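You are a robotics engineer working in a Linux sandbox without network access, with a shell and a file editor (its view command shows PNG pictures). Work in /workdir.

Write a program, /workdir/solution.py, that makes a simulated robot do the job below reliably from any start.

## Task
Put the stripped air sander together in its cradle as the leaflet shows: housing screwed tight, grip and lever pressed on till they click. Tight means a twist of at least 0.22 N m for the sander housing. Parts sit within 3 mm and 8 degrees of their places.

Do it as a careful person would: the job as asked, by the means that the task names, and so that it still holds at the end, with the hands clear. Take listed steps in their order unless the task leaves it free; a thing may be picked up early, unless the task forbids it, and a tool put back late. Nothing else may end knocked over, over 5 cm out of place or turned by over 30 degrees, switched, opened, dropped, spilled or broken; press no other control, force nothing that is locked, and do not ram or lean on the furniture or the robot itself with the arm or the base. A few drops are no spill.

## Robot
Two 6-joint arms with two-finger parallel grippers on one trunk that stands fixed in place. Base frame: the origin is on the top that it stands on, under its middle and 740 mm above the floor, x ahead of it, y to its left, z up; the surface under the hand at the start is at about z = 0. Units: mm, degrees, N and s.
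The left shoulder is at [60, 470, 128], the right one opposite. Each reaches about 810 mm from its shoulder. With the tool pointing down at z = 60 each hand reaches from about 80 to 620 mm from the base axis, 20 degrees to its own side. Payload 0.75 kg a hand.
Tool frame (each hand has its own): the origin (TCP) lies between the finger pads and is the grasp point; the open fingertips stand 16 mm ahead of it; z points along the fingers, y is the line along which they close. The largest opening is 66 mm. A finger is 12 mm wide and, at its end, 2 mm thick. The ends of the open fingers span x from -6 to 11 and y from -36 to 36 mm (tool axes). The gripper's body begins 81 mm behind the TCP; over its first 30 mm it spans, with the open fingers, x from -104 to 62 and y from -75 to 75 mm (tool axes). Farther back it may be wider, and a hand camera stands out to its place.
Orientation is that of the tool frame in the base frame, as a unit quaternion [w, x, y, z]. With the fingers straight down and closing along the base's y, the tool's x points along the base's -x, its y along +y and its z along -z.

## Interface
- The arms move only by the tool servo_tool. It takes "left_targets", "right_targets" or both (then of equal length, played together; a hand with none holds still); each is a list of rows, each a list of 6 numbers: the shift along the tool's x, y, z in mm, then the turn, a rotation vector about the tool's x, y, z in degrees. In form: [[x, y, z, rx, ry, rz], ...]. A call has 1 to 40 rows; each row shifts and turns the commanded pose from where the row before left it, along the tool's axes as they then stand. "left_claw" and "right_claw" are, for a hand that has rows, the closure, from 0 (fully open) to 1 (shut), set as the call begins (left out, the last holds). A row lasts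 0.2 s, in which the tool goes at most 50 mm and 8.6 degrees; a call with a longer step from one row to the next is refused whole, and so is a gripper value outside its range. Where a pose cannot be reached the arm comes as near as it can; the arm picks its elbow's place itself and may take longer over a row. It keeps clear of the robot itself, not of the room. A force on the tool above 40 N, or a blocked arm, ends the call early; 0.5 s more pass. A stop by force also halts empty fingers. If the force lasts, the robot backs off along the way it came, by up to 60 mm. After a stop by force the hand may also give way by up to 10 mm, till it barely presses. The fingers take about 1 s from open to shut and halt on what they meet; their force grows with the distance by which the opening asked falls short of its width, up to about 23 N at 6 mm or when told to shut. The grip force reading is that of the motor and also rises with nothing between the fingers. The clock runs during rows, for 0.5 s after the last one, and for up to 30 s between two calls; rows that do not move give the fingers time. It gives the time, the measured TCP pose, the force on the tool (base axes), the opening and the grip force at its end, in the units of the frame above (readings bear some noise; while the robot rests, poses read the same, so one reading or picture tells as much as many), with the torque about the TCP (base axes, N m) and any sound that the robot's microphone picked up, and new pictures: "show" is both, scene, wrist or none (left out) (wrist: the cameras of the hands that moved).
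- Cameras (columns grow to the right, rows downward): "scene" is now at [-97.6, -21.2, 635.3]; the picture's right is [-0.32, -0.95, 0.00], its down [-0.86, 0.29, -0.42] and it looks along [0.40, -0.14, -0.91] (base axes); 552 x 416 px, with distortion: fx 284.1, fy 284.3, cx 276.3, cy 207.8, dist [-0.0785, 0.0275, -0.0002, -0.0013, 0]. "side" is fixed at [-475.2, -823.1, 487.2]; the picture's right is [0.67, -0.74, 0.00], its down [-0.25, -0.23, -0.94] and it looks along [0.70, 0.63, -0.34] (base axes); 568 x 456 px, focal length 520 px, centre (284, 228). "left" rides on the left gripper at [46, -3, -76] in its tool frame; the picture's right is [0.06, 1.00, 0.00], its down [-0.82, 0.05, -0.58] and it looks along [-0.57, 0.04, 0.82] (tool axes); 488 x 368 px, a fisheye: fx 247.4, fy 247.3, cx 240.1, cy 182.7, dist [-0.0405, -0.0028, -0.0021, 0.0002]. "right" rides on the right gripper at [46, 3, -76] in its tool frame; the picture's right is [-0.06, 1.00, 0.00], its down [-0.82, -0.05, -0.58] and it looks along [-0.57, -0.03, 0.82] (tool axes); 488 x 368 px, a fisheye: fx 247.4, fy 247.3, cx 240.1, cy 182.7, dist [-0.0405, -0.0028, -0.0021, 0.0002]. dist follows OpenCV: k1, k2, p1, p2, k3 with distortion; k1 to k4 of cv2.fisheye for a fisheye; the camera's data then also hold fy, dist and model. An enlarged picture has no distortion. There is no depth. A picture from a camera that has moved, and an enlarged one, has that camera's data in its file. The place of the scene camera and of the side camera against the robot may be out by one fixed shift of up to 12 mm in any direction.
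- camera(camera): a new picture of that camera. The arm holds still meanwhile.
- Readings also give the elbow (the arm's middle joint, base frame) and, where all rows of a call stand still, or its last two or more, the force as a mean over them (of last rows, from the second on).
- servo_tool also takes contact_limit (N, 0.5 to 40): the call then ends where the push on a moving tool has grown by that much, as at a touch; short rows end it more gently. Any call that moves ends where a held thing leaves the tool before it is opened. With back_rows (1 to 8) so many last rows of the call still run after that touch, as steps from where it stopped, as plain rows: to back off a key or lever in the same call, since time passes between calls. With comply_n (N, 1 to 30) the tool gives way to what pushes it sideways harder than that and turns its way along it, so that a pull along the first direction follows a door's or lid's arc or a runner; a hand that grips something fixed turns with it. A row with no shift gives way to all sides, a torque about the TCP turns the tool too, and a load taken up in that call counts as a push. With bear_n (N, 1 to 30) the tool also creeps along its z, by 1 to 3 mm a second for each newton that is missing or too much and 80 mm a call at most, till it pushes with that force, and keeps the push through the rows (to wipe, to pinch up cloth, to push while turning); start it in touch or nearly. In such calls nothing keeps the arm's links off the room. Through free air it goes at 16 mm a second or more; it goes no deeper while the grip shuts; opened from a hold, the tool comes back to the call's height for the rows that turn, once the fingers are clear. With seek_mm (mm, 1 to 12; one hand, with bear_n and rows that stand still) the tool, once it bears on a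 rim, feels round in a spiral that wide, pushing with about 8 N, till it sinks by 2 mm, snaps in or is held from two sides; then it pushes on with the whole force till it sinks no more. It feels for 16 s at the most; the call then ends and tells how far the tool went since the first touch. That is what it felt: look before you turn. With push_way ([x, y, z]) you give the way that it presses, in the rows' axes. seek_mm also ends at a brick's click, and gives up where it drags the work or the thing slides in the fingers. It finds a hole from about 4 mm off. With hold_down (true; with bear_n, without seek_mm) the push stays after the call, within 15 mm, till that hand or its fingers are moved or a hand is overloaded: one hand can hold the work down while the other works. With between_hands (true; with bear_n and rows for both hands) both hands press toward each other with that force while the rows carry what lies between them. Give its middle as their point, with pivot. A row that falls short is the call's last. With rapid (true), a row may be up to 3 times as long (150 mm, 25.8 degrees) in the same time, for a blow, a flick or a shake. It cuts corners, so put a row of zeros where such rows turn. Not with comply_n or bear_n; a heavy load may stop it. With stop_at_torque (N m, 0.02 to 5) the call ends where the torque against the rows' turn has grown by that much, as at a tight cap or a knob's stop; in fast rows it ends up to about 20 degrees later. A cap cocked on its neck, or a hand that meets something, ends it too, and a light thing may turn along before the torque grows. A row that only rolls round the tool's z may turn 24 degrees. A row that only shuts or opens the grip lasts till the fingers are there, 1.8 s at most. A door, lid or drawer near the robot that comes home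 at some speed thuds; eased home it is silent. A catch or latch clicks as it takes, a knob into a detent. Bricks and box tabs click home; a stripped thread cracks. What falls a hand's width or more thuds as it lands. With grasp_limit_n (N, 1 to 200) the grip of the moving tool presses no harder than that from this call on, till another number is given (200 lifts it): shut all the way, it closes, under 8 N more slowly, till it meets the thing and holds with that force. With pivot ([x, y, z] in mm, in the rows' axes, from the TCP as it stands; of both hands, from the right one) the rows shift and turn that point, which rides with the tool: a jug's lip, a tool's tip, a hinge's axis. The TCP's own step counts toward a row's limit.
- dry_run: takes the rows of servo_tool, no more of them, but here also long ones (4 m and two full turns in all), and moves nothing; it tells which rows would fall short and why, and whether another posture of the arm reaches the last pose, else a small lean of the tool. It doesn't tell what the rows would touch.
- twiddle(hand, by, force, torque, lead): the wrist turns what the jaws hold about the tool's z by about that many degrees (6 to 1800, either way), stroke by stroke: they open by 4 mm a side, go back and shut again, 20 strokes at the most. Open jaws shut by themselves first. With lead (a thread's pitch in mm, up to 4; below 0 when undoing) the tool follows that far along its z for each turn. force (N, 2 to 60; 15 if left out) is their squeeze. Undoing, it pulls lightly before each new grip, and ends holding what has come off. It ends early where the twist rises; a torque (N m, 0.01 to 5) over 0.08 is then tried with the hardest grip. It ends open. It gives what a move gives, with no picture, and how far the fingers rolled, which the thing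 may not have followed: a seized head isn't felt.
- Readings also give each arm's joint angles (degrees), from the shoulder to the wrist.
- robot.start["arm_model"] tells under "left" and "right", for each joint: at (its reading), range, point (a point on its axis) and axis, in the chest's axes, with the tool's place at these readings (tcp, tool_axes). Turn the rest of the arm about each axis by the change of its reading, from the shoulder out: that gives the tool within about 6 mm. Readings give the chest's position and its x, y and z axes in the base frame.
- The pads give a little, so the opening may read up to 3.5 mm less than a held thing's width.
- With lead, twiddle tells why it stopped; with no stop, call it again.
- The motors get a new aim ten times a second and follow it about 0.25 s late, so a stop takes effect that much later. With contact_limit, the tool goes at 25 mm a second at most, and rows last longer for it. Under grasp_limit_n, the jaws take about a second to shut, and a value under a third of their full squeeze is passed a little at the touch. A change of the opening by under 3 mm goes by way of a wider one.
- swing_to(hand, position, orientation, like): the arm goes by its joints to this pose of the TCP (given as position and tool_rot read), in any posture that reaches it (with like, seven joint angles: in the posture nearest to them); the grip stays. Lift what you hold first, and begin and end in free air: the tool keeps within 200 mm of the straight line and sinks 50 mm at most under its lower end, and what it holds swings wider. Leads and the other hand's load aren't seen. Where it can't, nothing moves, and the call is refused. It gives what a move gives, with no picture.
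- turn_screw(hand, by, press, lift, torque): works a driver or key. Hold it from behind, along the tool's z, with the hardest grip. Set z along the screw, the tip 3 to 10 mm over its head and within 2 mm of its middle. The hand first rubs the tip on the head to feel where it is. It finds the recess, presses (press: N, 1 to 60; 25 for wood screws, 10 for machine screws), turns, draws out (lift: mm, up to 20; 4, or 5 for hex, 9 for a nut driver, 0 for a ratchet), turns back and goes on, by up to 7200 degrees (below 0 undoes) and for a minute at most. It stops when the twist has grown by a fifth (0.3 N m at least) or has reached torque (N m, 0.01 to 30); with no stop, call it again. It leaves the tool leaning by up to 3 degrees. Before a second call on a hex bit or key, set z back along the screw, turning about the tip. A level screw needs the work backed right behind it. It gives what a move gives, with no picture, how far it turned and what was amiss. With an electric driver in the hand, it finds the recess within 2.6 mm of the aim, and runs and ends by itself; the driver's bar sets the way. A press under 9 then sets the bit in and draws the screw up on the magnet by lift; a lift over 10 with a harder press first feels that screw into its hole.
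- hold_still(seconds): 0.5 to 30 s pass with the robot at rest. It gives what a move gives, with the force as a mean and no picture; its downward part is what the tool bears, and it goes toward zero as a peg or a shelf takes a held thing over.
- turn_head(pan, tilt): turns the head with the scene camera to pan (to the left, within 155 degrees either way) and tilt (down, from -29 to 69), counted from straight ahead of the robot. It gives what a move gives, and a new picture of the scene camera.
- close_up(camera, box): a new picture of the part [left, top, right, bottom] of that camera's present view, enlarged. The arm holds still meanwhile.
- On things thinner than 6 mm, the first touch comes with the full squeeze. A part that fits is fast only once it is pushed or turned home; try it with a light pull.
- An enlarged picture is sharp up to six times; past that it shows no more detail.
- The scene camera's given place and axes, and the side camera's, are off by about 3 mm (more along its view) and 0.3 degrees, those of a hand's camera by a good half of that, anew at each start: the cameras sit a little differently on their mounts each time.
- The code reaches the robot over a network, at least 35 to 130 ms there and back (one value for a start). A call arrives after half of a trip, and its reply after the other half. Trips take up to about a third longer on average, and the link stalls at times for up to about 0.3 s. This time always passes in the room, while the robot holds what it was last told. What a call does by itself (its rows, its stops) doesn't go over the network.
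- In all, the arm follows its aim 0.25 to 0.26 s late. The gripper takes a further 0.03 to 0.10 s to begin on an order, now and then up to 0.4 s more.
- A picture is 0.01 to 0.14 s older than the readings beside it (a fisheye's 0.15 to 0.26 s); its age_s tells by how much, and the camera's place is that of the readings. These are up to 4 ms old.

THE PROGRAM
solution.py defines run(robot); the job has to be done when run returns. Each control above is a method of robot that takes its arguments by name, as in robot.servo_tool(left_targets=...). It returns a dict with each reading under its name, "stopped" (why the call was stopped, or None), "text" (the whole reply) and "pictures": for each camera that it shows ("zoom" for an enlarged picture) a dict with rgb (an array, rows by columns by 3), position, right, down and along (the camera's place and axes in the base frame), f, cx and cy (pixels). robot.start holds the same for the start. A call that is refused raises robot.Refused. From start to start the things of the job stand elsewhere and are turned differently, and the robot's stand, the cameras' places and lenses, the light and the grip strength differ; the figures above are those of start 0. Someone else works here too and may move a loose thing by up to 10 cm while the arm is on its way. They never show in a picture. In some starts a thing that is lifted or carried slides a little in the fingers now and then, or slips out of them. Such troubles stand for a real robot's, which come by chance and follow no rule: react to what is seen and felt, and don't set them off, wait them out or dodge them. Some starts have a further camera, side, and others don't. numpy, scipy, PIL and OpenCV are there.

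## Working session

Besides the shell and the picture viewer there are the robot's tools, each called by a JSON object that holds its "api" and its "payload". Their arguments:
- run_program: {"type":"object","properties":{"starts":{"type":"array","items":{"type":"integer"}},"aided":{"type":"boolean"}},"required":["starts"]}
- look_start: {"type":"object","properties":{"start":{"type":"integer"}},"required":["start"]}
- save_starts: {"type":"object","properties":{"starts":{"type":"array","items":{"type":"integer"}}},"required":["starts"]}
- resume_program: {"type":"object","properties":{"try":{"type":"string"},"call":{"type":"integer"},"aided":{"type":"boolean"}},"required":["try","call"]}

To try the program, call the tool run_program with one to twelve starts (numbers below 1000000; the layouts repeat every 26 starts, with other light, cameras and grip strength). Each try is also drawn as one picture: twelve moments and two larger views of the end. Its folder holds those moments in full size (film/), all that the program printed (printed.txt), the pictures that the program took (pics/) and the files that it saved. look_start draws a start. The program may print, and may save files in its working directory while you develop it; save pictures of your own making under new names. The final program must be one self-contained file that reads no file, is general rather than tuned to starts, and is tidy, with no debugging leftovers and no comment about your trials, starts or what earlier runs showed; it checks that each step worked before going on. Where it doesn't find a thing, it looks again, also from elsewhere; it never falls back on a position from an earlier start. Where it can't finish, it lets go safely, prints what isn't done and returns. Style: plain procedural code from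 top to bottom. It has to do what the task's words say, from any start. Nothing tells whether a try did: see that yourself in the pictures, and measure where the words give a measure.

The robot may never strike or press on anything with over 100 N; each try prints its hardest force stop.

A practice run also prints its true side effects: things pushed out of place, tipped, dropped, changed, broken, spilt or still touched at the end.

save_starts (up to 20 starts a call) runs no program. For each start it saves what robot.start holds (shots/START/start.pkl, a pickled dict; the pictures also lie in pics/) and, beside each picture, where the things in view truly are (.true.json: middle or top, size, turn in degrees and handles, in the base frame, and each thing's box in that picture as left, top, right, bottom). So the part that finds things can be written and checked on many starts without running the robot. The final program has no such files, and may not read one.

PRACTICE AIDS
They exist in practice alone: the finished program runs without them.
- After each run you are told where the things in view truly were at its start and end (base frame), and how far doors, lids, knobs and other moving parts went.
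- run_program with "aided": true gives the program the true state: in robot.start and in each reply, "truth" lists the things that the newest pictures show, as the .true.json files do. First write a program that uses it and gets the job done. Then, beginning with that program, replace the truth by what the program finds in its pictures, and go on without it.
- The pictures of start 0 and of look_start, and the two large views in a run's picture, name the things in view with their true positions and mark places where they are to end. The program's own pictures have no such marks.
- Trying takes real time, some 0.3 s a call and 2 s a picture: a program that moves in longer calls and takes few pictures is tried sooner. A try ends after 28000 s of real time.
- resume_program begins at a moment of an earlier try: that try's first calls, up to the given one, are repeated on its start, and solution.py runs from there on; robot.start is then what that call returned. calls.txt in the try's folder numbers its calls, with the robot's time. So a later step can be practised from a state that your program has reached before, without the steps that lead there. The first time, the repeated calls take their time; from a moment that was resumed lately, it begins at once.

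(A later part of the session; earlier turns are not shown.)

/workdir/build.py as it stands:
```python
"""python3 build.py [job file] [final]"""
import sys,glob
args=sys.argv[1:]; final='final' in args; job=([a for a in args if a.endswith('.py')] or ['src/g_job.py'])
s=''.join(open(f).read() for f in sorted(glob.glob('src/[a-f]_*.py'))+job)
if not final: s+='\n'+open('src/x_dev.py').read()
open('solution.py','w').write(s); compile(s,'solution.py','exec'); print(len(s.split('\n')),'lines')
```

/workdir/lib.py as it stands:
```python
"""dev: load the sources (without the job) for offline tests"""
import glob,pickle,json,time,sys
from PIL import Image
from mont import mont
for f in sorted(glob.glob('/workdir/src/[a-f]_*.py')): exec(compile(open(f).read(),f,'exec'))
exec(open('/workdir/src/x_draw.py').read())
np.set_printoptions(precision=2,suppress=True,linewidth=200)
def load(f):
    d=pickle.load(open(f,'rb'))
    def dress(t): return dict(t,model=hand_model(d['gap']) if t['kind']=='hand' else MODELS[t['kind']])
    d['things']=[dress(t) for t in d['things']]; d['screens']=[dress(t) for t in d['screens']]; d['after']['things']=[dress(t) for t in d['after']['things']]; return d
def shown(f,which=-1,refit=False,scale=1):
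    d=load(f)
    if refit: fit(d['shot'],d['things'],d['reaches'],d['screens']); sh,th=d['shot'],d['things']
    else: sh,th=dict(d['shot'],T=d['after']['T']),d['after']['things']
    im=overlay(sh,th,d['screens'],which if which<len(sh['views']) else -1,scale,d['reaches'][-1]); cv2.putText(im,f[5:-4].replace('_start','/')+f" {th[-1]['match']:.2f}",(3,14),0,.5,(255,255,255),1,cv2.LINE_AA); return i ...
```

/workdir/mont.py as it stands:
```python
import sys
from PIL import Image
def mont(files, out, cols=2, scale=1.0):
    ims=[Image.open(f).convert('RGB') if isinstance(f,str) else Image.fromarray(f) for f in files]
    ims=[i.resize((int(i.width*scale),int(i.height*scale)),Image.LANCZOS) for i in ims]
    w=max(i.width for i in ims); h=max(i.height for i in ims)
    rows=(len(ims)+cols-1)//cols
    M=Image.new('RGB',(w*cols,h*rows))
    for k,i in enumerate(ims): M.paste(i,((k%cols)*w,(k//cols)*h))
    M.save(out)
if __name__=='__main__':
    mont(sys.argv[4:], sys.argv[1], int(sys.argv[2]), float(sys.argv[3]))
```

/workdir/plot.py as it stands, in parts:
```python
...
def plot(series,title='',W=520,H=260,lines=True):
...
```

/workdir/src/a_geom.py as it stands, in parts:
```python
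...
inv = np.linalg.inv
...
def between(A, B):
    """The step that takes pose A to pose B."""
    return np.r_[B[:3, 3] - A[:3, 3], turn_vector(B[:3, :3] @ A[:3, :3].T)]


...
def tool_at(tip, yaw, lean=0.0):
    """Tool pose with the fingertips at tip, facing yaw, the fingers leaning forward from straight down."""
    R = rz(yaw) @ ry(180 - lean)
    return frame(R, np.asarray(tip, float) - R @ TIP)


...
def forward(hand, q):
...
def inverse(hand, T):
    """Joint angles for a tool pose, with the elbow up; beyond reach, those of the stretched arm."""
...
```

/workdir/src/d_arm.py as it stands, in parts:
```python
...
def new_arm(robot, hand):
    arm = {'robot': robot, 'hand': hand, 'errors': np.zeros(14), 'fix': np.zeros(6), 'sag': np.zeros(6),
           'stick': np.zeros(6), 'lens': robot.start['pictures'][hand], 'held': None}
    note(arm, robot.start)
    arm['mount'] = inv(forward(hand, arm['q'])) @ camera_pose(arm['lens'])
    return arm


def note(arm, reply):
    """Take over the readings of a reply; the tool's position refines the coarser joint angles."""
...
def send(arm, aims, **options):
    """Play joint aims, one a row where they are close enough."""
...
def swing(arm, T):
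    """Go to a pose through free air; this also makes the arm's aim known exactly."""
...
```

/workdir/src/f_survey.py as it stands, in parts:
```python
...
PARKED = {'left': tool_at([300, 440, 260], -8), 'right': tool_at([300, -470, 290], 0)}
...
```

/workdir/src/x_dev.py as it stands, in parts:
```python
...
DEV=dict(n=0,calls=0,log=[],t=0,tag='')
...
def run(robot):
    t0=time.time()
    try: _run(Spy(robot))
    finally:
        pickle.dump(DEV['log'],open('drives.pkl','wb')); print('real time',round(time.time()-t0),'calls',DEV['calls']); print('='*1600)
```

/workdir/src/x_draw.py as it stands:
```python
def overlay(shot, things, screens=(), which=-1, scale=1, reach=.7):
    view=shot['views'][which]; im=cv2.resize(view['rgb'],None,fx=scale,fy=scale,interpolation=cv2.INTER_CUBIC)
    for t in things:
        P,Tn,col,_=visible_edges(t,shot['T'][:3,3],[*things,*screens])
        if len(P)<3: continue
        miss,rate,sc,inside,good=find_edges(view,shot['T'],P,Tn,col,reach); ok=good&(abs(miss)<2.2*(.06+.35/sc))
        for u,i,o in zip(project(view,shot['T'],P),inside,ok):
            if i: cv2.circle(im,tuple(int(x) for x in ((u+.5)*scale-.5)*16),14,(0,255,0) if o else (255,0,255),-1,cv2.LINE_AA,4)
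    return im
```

{"api": "run_program", "payload": {"starts": [0]}}

```text
start 0: the program ran to its end; ended at 128 s after 158 calls; force stops 0; side effects: none; picture: runs/014_start0/film.png
truly, at the start (base frame, mm): ball bearing middle [185.0, 88.0, 22.0], turned -105.0 degrees; ball bearing middle [205.0, 165.0, 22.0], turned -105.0 degrees; bronze end plate middle [226.0, 242.0, 23.0], turned -75.0 degrees; motor cylinder middle [283.0, 145.0, 29.0], turned -80.0 degrees; slotted rotor middle [262.0, 67.0, 29.0], turned -95.0 degrees; bronze end plate middle [303.0, 222.0, 23.0], turned -145.0 degrees; rotor vane middle [94.0, -171.0, 21.0], turned -122.0 degrees; sander housing middle [336.0, -309.0, 32.0], turned -68.0 degrees; palm grip middle [340.0, -458.0, 24.0], turned -84.0 degrees; paddle lever middle [272.0, -464.0, 36.0], turned -84.0 degrees; lever rest middle [310.0, -461.0, 28.0], turned -84.0 degrees; leaflet middle [550.0, -410.0, 133.0], turned -100.0 degrees; sander foot middle [220.0, -87.0, 47.0], turned -90.0 degrees; vane holder middle [60.0, -225.0, 9.0], turned -122.0 degrees
truly, at the end (base frame, mm): ball bearing middle [185.0, 88.0, 22.0], turned -105.0 degrees; ball bearing middle [205.0, 165.0, 22.0], turned -105.0 degrees; bronze end plate middle [226.0, 242.0, 23.0], turned -75.0 degrees; motor cylinder middle [283.0, 145.0, 29.0], turned -80.0 degrees; slotted rotor middle [262.0, 67.0, 29.0], turned -95.0 degrees; bronze end plate middle [303.0, 222.0, 23.0], turned -145.0 degrees; rotor vane middle [94.0, -171.0, 21.0], turned -122.0 degrees; rotor vane middle [77.0, -198.0, 21.0], turned -122.0 degrees; sander housing middle [336.0, -309.0, 32.0], turned -68.0 degrees; palm grip middle [340.0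, -458.0, 24.0], turned -84.0 degrees; paddle lever middle [272.0, -464.0, 36.0], turned -84.0 degrees; sander foot middle [220.0, -87.0, 47.0], turned -90.0 degrees; motor parts board middle [244.0, 155.0, 9.0], turned -105.0 degrees; vane holder middle [60.0, -225.0, 9.0], turned -122.0 degrees; lever rest middle [310.0, -461.0, 28.0], turned -84.0 degrees; leaflet middle [550.0, -410.0, 133.0], turned -100.0 degrees
0.19 1.12]
3 0 1 [0.13 0.14 0.14 0.15 0.17 0.17 0.16 0.18 0.28 0.31 0.31 0.33] lag [-0.27  1.3   0.58 -0.11 -0.18] others [0.2  0.05 0.49 0.42 0.61]
3 0 -1 [-0.05 -0.06 -0.07 -0.07 -0.08 -0.1  -0.12 -0.14 -0.19 -0.17 -0.23 -0.25] lag [0.28 1.18 0.57 0.01 0.31] others [0.2  0.11 0.49 0.22 0.61]
3 2 1 [0.2  0.36 0.29 0.34 0.58 0.54 0.53 0.45 0.49 0.76 0.88 0.97] lag [ 0.18  1.25  0.38 -0.19 -0.07] others [0.08 0.1  0.77 0.39 0.68]
3 2 -1 [-0.31 -0.29 -0.34 -0.32 -0.39 -0.44 -0.44 -0.51 -0.64 -0.83 -0.81 -0.91] lag [ 0.14  1.19  0.48 -0.1   0.32] others [0.04 0.05 0.62 0.29 0.51]
3 4 1 [-0.29  0.08 -0.01 -0.01 -0.02  0.42  0.69  0.31  0.7   0.41  0.51  0.55] lag [0.08 1.24 0.41 0.01 0.27] others [0.08 0.08 0.59 0.23 0.99]
3 4 -1 [ 0.   -0.12 -0.15 -0.18 -0.66 -0.49  0.03 -0.38 -0.6  -0.67 -0.88 -0.51] lag [0.09 1.24 0.33 0.01 0.4 ] others [0.03 0.05 0.47 0.3  0.92]
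real time 129 calls 158
================================================================================================================================================================================================================================================================================================================================================================================================================================================================================================================================================================================================================================================================================================================================================================================================================================================================================================================================================================================================================================================================================================================================================================================================================================================================================================================================================================================================================================================================================================================================================================================================================================================================
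```

```bash
cd /workdir; head -13 runs/014_start0/printed.txt
```

```text
0 0 1 [0.06 0.06 0.27 0.27 0.27 0.32 0.35 0.36 0.37 0.38 0.48 0.49] lag [-0.21  0.85  0.67 -0.19 -0.07] others [0.43 0.12 0.13 0.19 0.23]
0 0 -1 [-0.08 -0.09 -0.1  -0.11 -0.11 -0.11 -0.2  -0.21 -0.28 -0.28 -0.29 -0.3 ] lag [ 0.44  0.9   0.49 -0.3   0.23] others [0.22 0.1  0.17 0.01 0.06]
0 2 1 [0.07 0.08 0.45 0.47 0.98 1.08 1.19 1.09 1.08 1.07 1.06 1.01] lag [0.16 0.96 0.4  0.1  0.35] others [0.18 0.09 1.12 0.32 0.73]
0 2 -1 [-0.01 -0.01 -0.02 -0.03 -0.01 -0.01 -0.32 -0.33 -0.34 -0.52 -0.73 -0.74] lag [ 0.13  1.06  0.07 -0.01  0.83] others [0.06 0.07 0.73 0.12 0.81]
0 4 1 [ 0.01  0.01  0.02  0.02 -0.21 -0.21  0.6   0.58  0.6   0.6   0.6   0.5 ] lag [ 0.11  1.1   0.4  -0.11  0.13] others [0.03 0.04 0.6  0.11 0.81]
0 4 -1 [ 0.02 -0.1  -0.1  -0.1  -0.1  -1.04 -1.11 -1.04 -1.04 -1.02 -0.96 -0.94] lag [ 0.1   1.22  0.27 -0.08  0.5 ] others [0.04 0.08 0.57 0.19 1.12]
3 0 1 [0.13 0.14 0.14 0.15 0.17 0.17 0.16 0.18 0.28 0.31 0.31 0.33] lag [-0.27  1.3   0.58 -0.11 -0.18] others [0.2  0.05 0.49 0.42 0.61]
3 0 -1 [-0.05 -0.06 -0.07 -0.07 -0.08 -0.1  -0.12 -0.14 -0.19 -0.17 -0.23 -0.25] lag [0.28 1.18 0.57 0.01 0.31] others [0.2  0.11 0.49 0.22 0.61]
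3 2 1 [0.2  0.36 0.29 0.34 0.58 0.54 0.53 0.45 0.49 0.76 0.88 0.97] lag [ 0.18  1.25  0.38 -0.19 -0.07] others [0.08 0.1  0.77 0.39 0.68]
3 2 -1 [-0.31 -0.29 -0.34 -0.32 -0.39 -0.44 -0.44 -0.51 -0.64 -0.83 -0.81 -0.91] lag [ 0.14  1.19  0.48 -0.1   0.32] others [0.04 0.05 0.62 0.29 0.51]
3 4 1 [-0.29  0.08 -0.01 -0.01 -0.02  0.42  0.69  0.31  0.7   0.41  0.51  0.55] lag [0.08 1.24 0.41 0.01 0.27] others [0.08 0.08 0.59 0.23 0.99]
3 4 -1 [ 0.   -0.12 -0.15 -0.18 -0.66 -0.49  0.03 -0.38 -0.6  -0.67 -0.88 -0.51] lag [0.09 1.24 0.33 0.01 0.4 ] others [0.03 0.05 0.47 0.3  0.92]
real time 129 calls 158
```

```bash
cd /workdir; sed -i "s/print('='\*1600)/print(' '*1500+'.')/" src/x_dev.py; cat > src/t_ik.py <<'E'
def run(robot):
    left,right=new_arm(robot,'left'),new_arm(robot,'right')
    swing(right,PARKED['right']); arm=left; rng=np.random.default_rng(0); LOG=[]
    for mode in('rows','rows','rows','swing'):
        swing(arm,tool_at([270,100,330],-60,15))
        aim=arm['aim']+2; send(arm,[aim])
        for k in range(22):
            aim=aim+rng.uniform(.5,1.,6)*[.7,.5,1,1,1,1]*[1,1,1,1,1,1]
            if mode=='rows': send(arm,[aim,aim])
            else:
                told=forward('left',aim); x,y,z,w=Rotation.from_matrix(told[:3,:3]).as_quat()
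                note(arm,robot.swing_to(hand='left',position=told[:3,3].tolist(),orientation=[w,x,y,z],like=np.insert(aim,2,0).tolist())); arm['told']=told
            LOG.append((mode,arm['told'].copy(),arm['q'].copy(),{k:v for k,v in DEV['last'].items() if k!='pictures'}))
    pickle.dump(LOG,open('log.pkl','wb'))
E
python3 - <<'E'
from lib import *
q=inverse('left',tool_at([270,100,330],-60,15)); print(q,forward('left',q)[:3,3],forward('left',q+2+22*.8*np.array([.7,.5,1,1,1,1]))[:3,3])
E
python3 build.py src/t_ik.py
```

```text
[60.48  7.55 58.64 -0.13 98.81  0.45] [269.82 100.31 345.64] [ 91.55 130.42 205.75]
790 lines
```

{"api": "run_program", "payload": {"starts": [0]}}

```text
start 0: the program ran to its end; ended at 93 s after 97 calls; force stops 0; side effects: none; picture: runs/015_start0/film.png
truly, at the start (base frame, mm): ball bearing middle [185.0, 88.0, 22.0], turned -105.0 degrees; ball bearing middle [205.0, 165.0, 22.0], turned -105.0 degrees; bronze end plate middle [226.0, 242.0, 23.0], turned -75.0 degrees; motor cylinder middle [283.0, 145.0, 29.0], turned -80.0 degrees; slotted rotor middle [262.0, 67.0, 29.0], turned -95.0 degrees; bronze end plate middle [303.0, 222.0, 23.0], turned -145.0 degrees; rotor vane middle [94.0, -171.0, 21.0], turned -122.0 degrees; sander housing middle [336.0, -309.0, 32.0], turned -68.0 degrees; palm grip middle [340.0, -458.0, 24.0], turned -84.0 degrees; paddle lever middle [272.0, -464.0, 36.0], turned -84.0 degrees; lever rest middle [310.0, -461.0, 28.0], turned -84.0 degrees; leaflet middle [550.0, -410.0, 133.0], turned -100.0 degrees; sander foot middle [220.0, -87.0, 47.0], turned -90.0 degrees; vane holder middle [60.0, -225.0, 9.0], turned -122.0 degrees
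truly, at the end (base frame, mm): ball bearing middle [185.0, 88.0, 22.0], turned -105.0 degrees; ball bearing middle [205.0, 165.0, 22.0], turned -105.0 degrees; bronze end plate middle [226.0, 242.0, 23.0], turned -75.0 degrees; motor cylinder middle [283.0, 145.0, 29.0], turned -80.0 degrees; slotted rotor middle [262.0, 67.0, 29.0], turned -95.0 degrees; bronze end plate middle [303.0, 222.0, 23.0], turned -145.0 degrees; rotor vane middle [94.0, -171.0, 21.0], turned -122.0 degrees; rotor vane middle [77.0, -198.0, 21.0], turned -122.0 degrees; sander housing middle [336.0, -309.0, 32.0], turned -68.0 degrees; palm grip middle [340.0, -458.0, 24.0], turned -84.0 degrees; paddle lever middle [272.0, -464.0, 36.0], turned -84.0 degrees; motor parts board middle [244.0, 155.0, 9.0], turned -105.0 degrees; lever rest middle [310.0, -461.0, 28.0], turned -84.0 degrees; sander foot middle [220.0, -87.0, 47.0], turned -90.0 degrees; leaflet middle [550.0, -410.0, 133.0], turned -100.0 degrees; vane holder middle [60.0, -225.0, 9.0], turned -122.0 degrees
real time 89 calls 97
                                                                                                                                                                                                                                                                                                                                                                                                                                                                                                                                                                                                                                                                                                                                                                                                                                                                                                                                                                                                                                                                                                                                                                                                                                                                                                                                                           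                                                                                                                                                                                                 .
```

```bash
cd /workdir; cat > t14.py <<'E'
from lib import *
from plot import plot
L=pickle.load(open('runs/015_start0/log.pkl','rb'))
for mode in('rows','swing'):
    D=[l for l in L if l[0]==mode]
    A=np.array([inverse('left',l[1]) for l in D]); Q=np.array([l[2] for l in D]); X=np.c_[np.ones(len(A)),A[:,1]]
    edge=X@np.linalg.lstsq(X,Q-A,rcond=None)[0]; print(mode,'joint scatter',(Q-A-edge).std(0),'edge',edge.mean(0))
    E=np.array([between(l[1],forward('left',q)) for l,q in zip(D,Q-edge)]); print('cart',E.std(0))
    T=np.array([l[1] for l in D]); r=Rotation.from_matrix(T[:,:3,:3])
    for s in(.5,1,2):
        P=T[:,:3,3]; e=np.round(P/s)*s-P; print('pos',s,[np.corrcoef(e[:,i],E[:,i])[0,1].round(2) for i in range(3)])
    def test(n,r2):
        e=(r2*r.inv()).as_rotvec(degrees=True); print(n,[np.corrcoef(e[:,i],E[:,3+i])[0,1].round(2) for i in range(3)],e.std(0))
    test('quat2',Rotation.from_quat(r.as_quat().round(2))); test('quat3',Rotation.from_quat(r.as_quat().round(3)))
    for sq in('xyz','ZYZ','XYZ'): test(sq,Rotation.from_euler(sq,r.as_euler(sq,degrees=True).round(),degrees=True))
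    test('mat2',Rotation.from_matrix(T[:,:3,:3].round(2)))
E
python3 t14.py
```

```text
rows joint scatter [0.09 0.16 0.28 0.11 0.19 0.12] edge [-0.24  0.44  0.03 -0.19 -0.04 -0.28]
cart [0.57 0.59 0.73 0.14 0.12 0.13]
pos 0.5 [np.float64(-0.1), np.float64(-0.05), np.float64(-0.13)]
pos 1 [np.float64(0.06), np.float64(-0.05), np.float64(0.18)]
pos 2 [np.float64(-0.0), np.float64(-0.01), np.float64(-0.15)]
quat2 [np.float64(-0.07), np.float64(-0.15), np.float64(-0.13)] [0.3  0.33 0.3 ]
quat3 [np.float64(0.15), np.float64(-0.02), np.float64(-0.02)] [0.03 0.03 0.04]
xyz [np.float64(-0.06), np.float64(0.12), np.float64(0.04)] [0.35 0.24 0.32]
ZYZ [np.float64(-0.05), np.float64(0.01), np.float64(-0.01)] [0.2  0.22 0.42]
XYZ [np.float64(0.1), np.float64(-0.05), np.float64(-0.11)] [0.28 0.26 0.29]
mat2 [np.float64(-0.08), np.float64(-0.18), np.float64(0.18)] [0.12 0.13 0.12]
swing joint scatter [0.06 0.07 0.13 0.11 0.13 0.14] edge [-0.27  0.39  0.05 -0.26 -0.13 -0.27]
cart [0.25 0.2  0.36 0.1  0.1  0.16]
pos 0.5 [np.float64(-0.21), np.float64(0.18), np.float64(-0.18)]
pos 1 [np.float64(-0.06), np.float64(-0.03), np.float64(0.41)]
pos 2 [np.float64(0.22), np.float64(-0.27), np.float64(0.13)]
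quat2 [np.float64(-0.13), np.float64(-0.33), np.float64(0.28)] [0.37 0.34 0.24]
quat3 [np.float64(-0.3), np.float64(0.33), np.float64(0.39)] [0.03 0.03 0.03]
xyz [np.float64(0.31), np.float64(-0.09), np.float64(-0.19)] [0.34 0.24 0.27]
ZYZ [np.float64(0.22), np.float64(0.08), np.float64(-0.43)] [0.18 0.19 0.35]
XYZ [np.float64(-0.44), np.float64(0.03), np.float64(-0.45)] [0.21 0.27 0.25]
mat2 [np.float64(0.04), np.float64(0.27), np.float64(-0.3)] [0.1  0.09 0.1 ]
```

```bash
cd /workdir; sed -n 3,8p runs/015_start0/calls.txt | cut -c1-330; cat > t14.py <<'E'
from lib import *
from plot import plot
L=pickle.load(open('runs/015_start0/log.pkl','rb'))
S=[l for l in L if l[0]=='swing']; A=np.array([inverse('left',l[1]) for l in S]); Q=np.array([l[2] for l in S]); co=np.linalg.lstsq(np.c_[np.ones(len(A)),A[:,1]],Q-A,rcond=None)[0]
A=np.array([inverse('left',l[1]) for l in L]); Q=np.array([l[2] for l in L]); edge=np.c_[np.ones(len(A)),A[:,1]]@co
E=np.array([between(l[1],forward('left',q)) for l,q in zip(L,Q-edge)])
mont([plot(list(E[:,:3].T),'pos'),plot(list(E[:,3:].T),'rot'),plot(list((Q-A).T[:3]),'q124'),plot(list((Q-A).T[3:]),'q567')],'tmp/a.png',2,1)
T=np.array([l[1] for l in L])
for seg in range(4):
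    s=slice(22*seg,22*seg+22); print(seg,[ (abs(np.mean((E[s,i]-E[s,i].mean())*np.exp(2j*np.pi*T[s,i,3])))/E[s,i].std()).round(2) for i in range(3)])
E
python3 t14.py
```

```text
3 3.8 s servo_tool
4 4.8 s servo_tool
5 5.7 s servo_tool
6 6.7 s servo_tool
7 7.7 s servo_tool
8 8.7 s servo_tool
0 [np.float64(0.24), np.float64(0.13), np.float64(0.29)]
1 [np.float64(0.07), np.float64(0.18), np.float64(0.18)]
2 [np.float64(0.16), np.float64(0.14), np.float64(0.13)]
3 [np.float64(0.25), np.float64(0.14), np.float64(0.32)]
```

View /workdir/tmp/a.png

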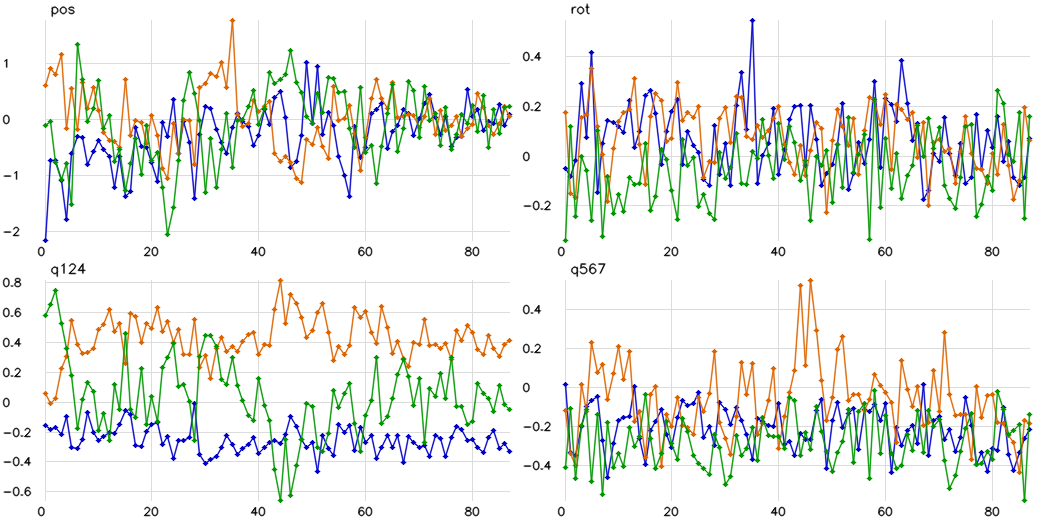

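```bash
cd /workdir; sed -i "s/print(' '\*1500+'.')/print('\\\\n'*1500+'.')/" src/x_dev.py; tail -1 src/x_dev.py | cut -c100-; cat > src/t_ik.py <<'E'
def run(robot):
    left,right=new_arm(robot,'left'),new_arm(robot,'right')
    swing(right,PARKED['right']); arm=left; LOG=[]
    def go(mode,aim):
        if mode=='rows': send(arm,[aim,aim])
        else:
            told=forward('left',aim); x,y,z,w=Rotation.from_matrix(told[:3,:3]).as_quat()
            note(arm,robot.swing_to(hand='left',position=told[:3,3].tolist(),orientation=[w,x,y,z],like=np.insert(aim,2,0).tolist())); arm['told']=told
    for mode in('rows','swing'):
        swing(arm,tool_at([270,-100,200],-70,25))
        aim=arm['aim']+2; go(mode,aim)
        for k in range(40):
            aim=aim+np.array([.015,.015,.03,.04,.04,.04])*(1 if k<20 else 2.5); go(mode,aim)
            LOG.append((mode,arm['told'].copy(),arm['q'].copy(),{k:v for k,v in DEV['last'].items() if k!='pictures'}))
    pickle.dump(LOG,open('log.pkl','wb'))
E
python3 build.py src/t_ik.py
```

```text
alls',DEV['calls']); print('\n'*1500+'.')
791 lines
```

{"api": "run_program", "payload": {"starts": [0]}}

```text
start 0: the program ran to its end; ended at 77 s after 85 calls; force stops 0; side effects: none; picture: runs/016_start0/film.png
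truly, at the start (base frame, mm): ball bearing middle [185.0, 88.0, 22.0], turned -105.0 degrees; ball bearing middle [205.0, 165.0, 22.0], turned -105.0 degrees; bronze end plate middle [226.0, 242.0, 23.0], turned -75.0 degrees; motor cylinder middle [283.0, 145.0, 29.0], turned -80.0 degrees; slotted rotor middle [262.0, 67.0, 29.0], turned -95.0 degrees; bronze end plate middle [303.0, 222.0, 23.0], turned -145.0 degrees; rotor vane middle [94.0, -171.0, 21.0], turned -122.0 degrees; sander housing middle [336.0, -309.0, 32.0], turned -68.0 degrees; palm grip middle [340.0, -458.0, 24.0], turned -84.0 degrees; paddle lever middle [272.0, -464.0, 36.0], turned -84.0 degrees; lever rest middle [310.0, -461.0, 28.0], turned -84.0 degrees; leaflet middle [550.0, -410.0, 133.0], turned -100.0 degrees; sander foot middle [220.0, -87.0, 47.0], turned -90.0 degrees; vane holder middle [60.0, -225.0, 9.0], turned -122.0 degrees
truly, at the end (base frame, mm): ball bearing middle [185.0, 88.0, 22.0], turned -105.0 degrees; ball bearing middle [205.0, 165.0, 22.0], turned -105.0 degrees; bronze end plate middle [226.0, 242.0, 23.0], turned -75.0 degrees; motor cylinder middle [283.0, 145.0, 29.0], turned -80.0 degrees; slotted rotor middle [262.0, 67.0, 29.0], turned -95.0 degrees; bronze end plate middle [303.0, 222.0, 23.0], turned -145.0 degrees; rotor vane middle [94.0, -171.0, 21.0], turned -122.0 degrees; rotor vane middle [77.0, -198.0, 21.0], turned -122.0 degrees; sander housing middle [336.0, -309.0, 32.0], turned -68.0 degrees; palm grip middle [340.0, -458.0, 24.0], turned -84.0 degrees; paddle lever middle [272.0, -464.0, 36.0], turned -84.0 degrees; sander foot middle [220.0, -87.0, 47.0], turned -90.0 degrees; vane holder middle [60.0, -225.0, 9.0], turned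 -122.0 degrees; motor parts board middle [244.0, 155.0, 9.0], turned -105.0 degrees; lever rest middle [310.0, -461.0, 28.0], turned -84.0 degrees; leaflet middle [550.0, -410.0, 133.0], turned -100.0 degrees
real time 77 calls 85




























































































































































































































































































































































































































































































































































































































































































































































































































































































































































































































































































































































































































































































































































































































































































































































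.
```

```bash
cd /workdir; cat > t14.py <<'E'
from lib import *
from plot import plot
L=pickle.load(open('runs/016_start0/log.pkl','rb')); ims=[]
for s in(slice(0,40),slice(40,80)):
    A=np.array([inverse('left',l[1]) for l in L[s]]); Q=np.array([l[2] for l in L[s]]); P=np.array([l[3]['left_position'] for l in L[s]]); T=np.array([l[1][:3,3] for l in L[s]])
    ims+=[plot(list((Q-A).T[:3]),'q124-aim'),plot(list((Q-A).T[3:]),'q567-aim'),plot(list((P-T-(P-T).mean(0)).T),'pos-aim')]
    print(np.diff([l[3]['time_s'] for l in L[s]]).mean())
mont(ims,'tmp/a.png',3,1)
E
python3 t14.py
```

```text
0.9923076923076923
0.7871794871794873
```

View /workdir/tmp/a.png

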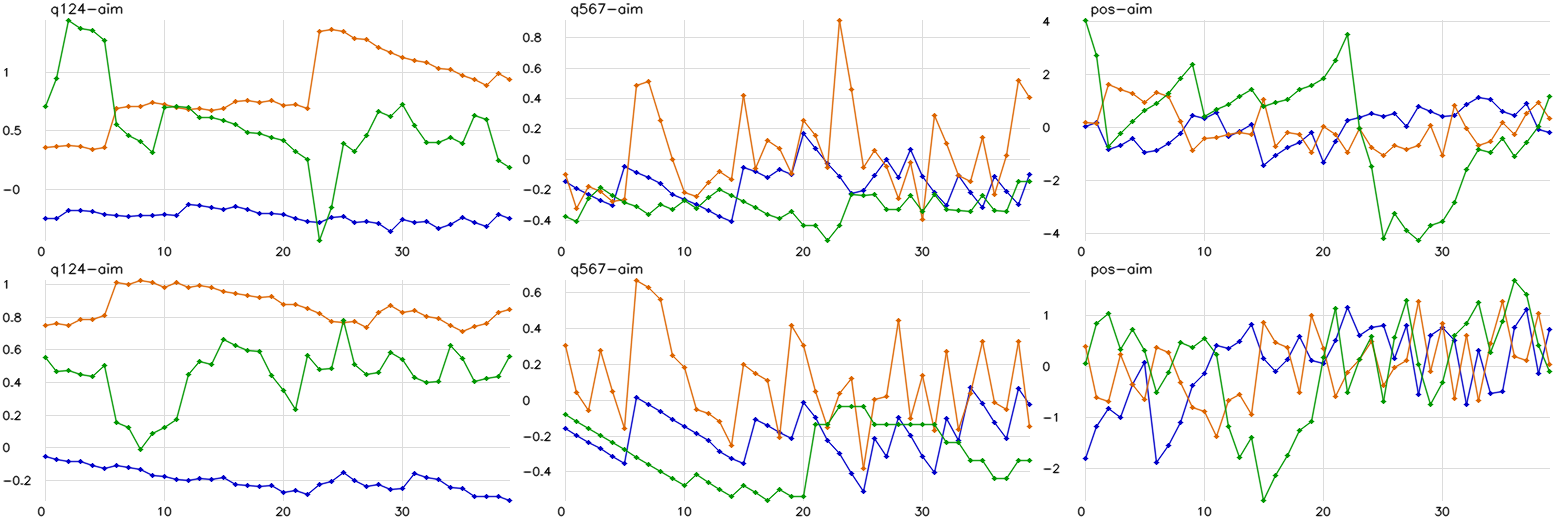

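```bash
cd /workdir; sed -i "s/print('\\\\n'\*1500+'.')/print('-'*1500)/" src/x_dev.py; cat > t15.py <<'E'
from lib import *
L=pickle.load(open('runs/016_start0/log.pkl','rb'))
for s in (slice(40,80),slice(0,40)):
    D=L[s]; Q=np.array([l[2] for l in D]); A=np.array([inverse('left',l[1]) for l in D]); dQ=np.diff(Q,axis=0)
    for k in range(1,30):
        r=D[k][3]; print(k,(dQ[k-1]).round(2),D[k][1][:3,3].round(1),Rotation.from_matrix(D[k][1][:3,:3]).as_quat().round(4).tolist(),round(r['time_s']-D[k-1][3]['time_s'],1))
    print()
E
python3 t15.py
```

```text
1 [-0.    0.03 -0.06  0.   -0.22  0.  ] [239.1 -97.8 195.4] [0.5636, 0.806, -0.1232, 0.1327] 0.8
2 [ 0.    0.    0.04 -0.   -0.06  0.  ] [238.8 -97.8 195. ] [0.5635, 0.8062, -0.1231, 0.1319] 0.7
3 [0.01 0.06 0.01 0.   0.37 0.  ] [238.5 -97.7 194.6] [0.5634, 0.8064, -0.123, 0.131] 0.8
4 [-0.01  0.01  0.02 -0.   -0.19  0.  ] [238.1 -97.6 194.2] [0.5633, 0.8066, -0.1229, 0.1302] 0.8
5 [-0.    0.04  0.1  -0.   -0.17  0.  ] [237.8 -97.5 193.8] [0.5632, 0.8069, -0.1228, 0.1293] 0.8
6 [ 0.04  0.22 -0.32  0.41  0.87  0.  ] [237.5 -97.4 193.4] [0.5631, 0.8071, -0.1227, 0.1285] 0.8
7 [0. 0. 0. 0. 0. 0.] [237.1 -97.3 193. ] [0.563, 0.8073, -0.1226, 0.1276] 0.8
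8 [ 0.01  0.05 -0.11  0.   -0.03  0.  ] [236.8 -97.2 192.6] [0.5628, 0.8075, -0.1225, 0.1268] 0.8
9 [-0.02  0.    0.13 -0.01 -0.27  0.  ] [236.4 -97.1 192.2] [0.5627, 0.8078, -0.1224, 0.1259] 0.7
10 [ 0.01 -0.02  0.07  0.   -0.03  0.  ] [236.1 -97.1 191.9] [0.5626, 0.808, -0.1223, 0.1251] 0.8
11 [-0.    0.04  0.08 -0.   -0.19  0.1 ] [235.8 -97.  191.5] [0.5625, 0.8082, -0.1222, 0.1242] 0.8
12 [ 0.01 -0.01  0.31  0.    0.01  0.  ] [235.4 -96.9 191.1] [0.5624, 0.8084, -0.1221, 0.1234] 0.8
13 [ 0.03  0.03  0.11 -0.02 -0.    0.  ] [235.1 -96.8 190.7] [0.5623, 0.8087, -0.122, 0.1225] 0.8
14 [ 0.01  0.01  0.01  0.   -0.09  0.  ] [234.8 -96.7 190.3] [0.5622, 0.8089, -0.1219, 0.1216] 0.8
15 [ 0.03 -0.01  0.19  0.01  0.49  0.1 ] [234.4 -96.6 189.9] [0.5621, 0.8091, -0.1218, 0.1208] 0.8
16 [-0.03  0.   -0.01  0.29 -0.01  0.  ] [234.1 -96.5 189.5] [0.5619, 0.8093, -0.1217, 0.1199] 0.8
17 [ 0.01 -0.    0.    0.    0.    0.  ] [233.7 -96.4 189.2] [0.5618, 0.8096, -0.1216, 0.1191] 0.7
18 [ 0.01  0.    0.02  0.   -0.28  0.1 ] [233.4 -96.3 188.8] [0.5617, 0.8098, -0.1214, 0.1182] 0.8
19 [ 0.02  0.02 -0.12  0.01  0.66  0.  ] [233.1 -96.2 188.4] [0.5616, 0.81, -0.1213, 0.1174] 0.8
20 [-0.   -0.01 -0.02  0.3  -0.01  0.1 ] [232.2 -96.  187.4] [0.5613, 0.8105, -0.1211, 0.1153] 0.8
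21 [ 0.05  0.04 -0.04  0.02 -0.16  0.5 ] [231.4 -95.8 186.5] [0.561, 0.8111, -0.1208, 0.1131] 0.8
22 [ 0.01  0.01  0.41 -0.03 -0.1   0.1 ] [230.5 -95.5 185.5] [0.5607, 0.8116, -0.1205, 0.111] 0.8
23 [ 0.09  0.01 -0.01  0.03  0.29  0.2 ] [229.7 -95.3 184.6] [0.5604, 0.8122, -0.1202, 0.1089] 0.8
24 [ 0.05 -0.01  0.08 -0.01  0.18  0.1 ] [228.8 -95.  183.6] [0.5601, 0.8127, -0.1199, 0.1067] 0.8
25 [ 0.09  0.04  0.37 -0.   -0.4   0.1 ] [228.  -94.8 182.7] [0.5598, 0.8132, -0.1196, 0.1046] 0.7
26 [-0.01  0.04 -0.19  0.4   0.49  0.  ] [227.1 -94.5 181.7] [0.5595, 0.8138, -0.1193, 0.1025] 0.8
27 [0.01 0.   0.01 0.   0.11 0.1 ] [226.3 -94.3 180.8] [0.5592, 0.8143, -0.119, 0.1003] 0.8
28 [0.05 0.13 0.09 0.32 0.53 0.1 ] [225.4 -94.  179.9] [0.5589, 0.8148, -0.1186, 0.0982] 0.8
29 [ 0.01  0.08  0.2   0.   -0.45  0.1 ] [224.6 -93.7 178.9] [0.5586, 0.8153, -0.1183, 0.0961] 0.8

1 [ 0.02  0.03  0.27  0.01 -0.19  0.  ] [239.1 -97.8 195.4] [0.5636, 0.8059, -0.1232, 0.1328] 1.0
2 [ 0.08  0.04  0.51 -0.01  0.19  0.2 ] [238.8 -97.8 194.9] [0.5635, 0.8062, -0.1231, 0.1319] 1.0
3 [ 0.01  0.03 -0.07  0.    0.02  0.1 ] [238.5 -97.7 194.6] [0.5634, 0.8064, -0.123, 0.131] 1.0
4 [ 0.01 -0.   -0.01  0.   -0.01  0.  ] [238.2 -97.6 194.2] [0.5633, 0.8066, -0.1229, 0.1301] 1.0
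5 [-0.01 -0.    0.01  0.3   0.01  0.  ] [237.8 -97.5 193.8] [0.5631, 0.8069, -0.1228, 0.1293] 1.0
6 [ 0.    0.36 -0.71  0.    0.81  0.  ] [237.5 -97.4 193.4] [0.5631, 0.8071, -0.1227, 0.1285] 1.0
7 [ 0.01  0.04 -0.09  0.    0.08  0.  ] [237.1 -97.3 193. ] [0.5629, 0.8074, -0.1226, 0.1276] 0.9
8 [ 0.02  0.01 -0.01  0.01 -0.22  0.1 ] [236.8 -97.3 192.7] [0.5629, 0.8075, -0.1225, 0.1268] 1.0
9 [ 0.01  0.03 -0.02 -0.03 -0.24  0.  ] [236.5 -97.1 192.3] [0.5627, 0.8078, -0.1224, 0.1259] 1.0
10 [ 0.03  0.01  0.39  0.01 -0.16  0.1 ] [236.1 -97.  191.9] [0.5626, 0.808, -0.1223, 0.125] 1.0
11 [0.01 0.01 0.02 0.   0.01 0.  ] [235.8 -97.  191.4] [0.5625, 0.8082, -0.1222, 0.1242] 1.0
12 [ 0.1  -0.01  0.02  0.    0.13  0.1 ] [235.5 -96.9 191.1] [0.5624, 0.8084, -0.1221, 0.1234] 1.0
13 [ 0.01  0.   -0.01  0.    0.09  0.1 ] [235.1 -96.8 190.7] [0.5623, 0.8087, -0.122, 0.1225] 1.0
14 [0.01 0.01 0.01 0.   0.   0.  ] [234.7 -96.7 190.3] [0.5622, 0.8089, -0.1219, 0.1216] 1.0
15 [-0.01  0.03  0.01  0.4   0.59  0.  ] [234.4 -96.6 189.9] [0.562, 0.8091, -0.1218, 0.1208] 1.1
16 [ 0.04  0.08 -0.03  0.02 -0.42  0.  ] [234.1 -96.5 189.6] [0.562, 0.8093, -0.1217, 0.12] 0.9
17 [-0.01  0.    0.01 -0.    0.2   0.  ] [233.7 -96.4 189.2] [0.5618, 0.8096, -0.1216, 0.1191] 1.0
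18 [-0.02 -0.    0.    0.09  0.    0.  ] [233.4 -96.3 188.8] [0.5617, 0.8098, -0.1214, 0.1182] 1.0
19 [ 0.02  0.04 -0.01  0.   -0.13  0.1 ] [233.  -96.2 188.4] [0.5616, 0.81, -0.1214, 0.1174] 1.0
20 [0.02 0.   0.04 0.37 0.45 0.  ] [232.2 -96.  187.5] [0.5613, 0.8106, -0.1211, 0.1153] 1.0
21 [ 0.01  0.05 -0.02  0.    0.    0.1 ] [231.4 -95.8 186.5] [0.5611, 0.8111, -0.1208, 0.1131] 1.0
22 [ 0.01  0.01 -0.    0.   -0.11  0.  ] [230.6 -95.5 185.5] [0.5607, 0.8116, -0.1205, 0.111] 1.0
23 [ 0.03  0.71 -0.62  0.01  1.07  0.2 ] [229.7 -95.3 184.6] [0.5604, 0.8122, -0.1202, 0.1089] 1.0
24 [ 0.08  0.02  0.42 -0.01 -0.39  0.3 ] [228.8 -95.  183.6] [0.5601, 0.8127, -0.1199, 0.1067] 0.9
25 [ 0.04  0.02  0.61  0.11 -0.4   0.1 ] [228.  -94.7 182.7] [0.5598, 0.8133, -0.1196, 0.1046] 1.0
26 [-0.01 -0.02  0.01  0.2   0.22  0.1 ] [227.1 -94.5 181.8] [0.5595, 0.8137, -0.1193, 0.1025] 1.0
27 [ 0.04  0.03  0.21  0.21 -0.01  0.  ] [226.3 -94.2 180.8] [0.5592, 0.8143, -0.119, 0.1003] 1.0
28 [ 0.01 -0.03  0.28 -0.03 -0.11  0.1 ] [225.5 -94.  179.9] [0.5589, 0.8148, -0.1187, 0.0982] 1.0
29 [-0.02 -0.    0.03  0.29  0.33  0.2 ] [224.5 -93.8 178.9] [0.5586, 0.8153, -0.1184, 0.0961] 1.0
```

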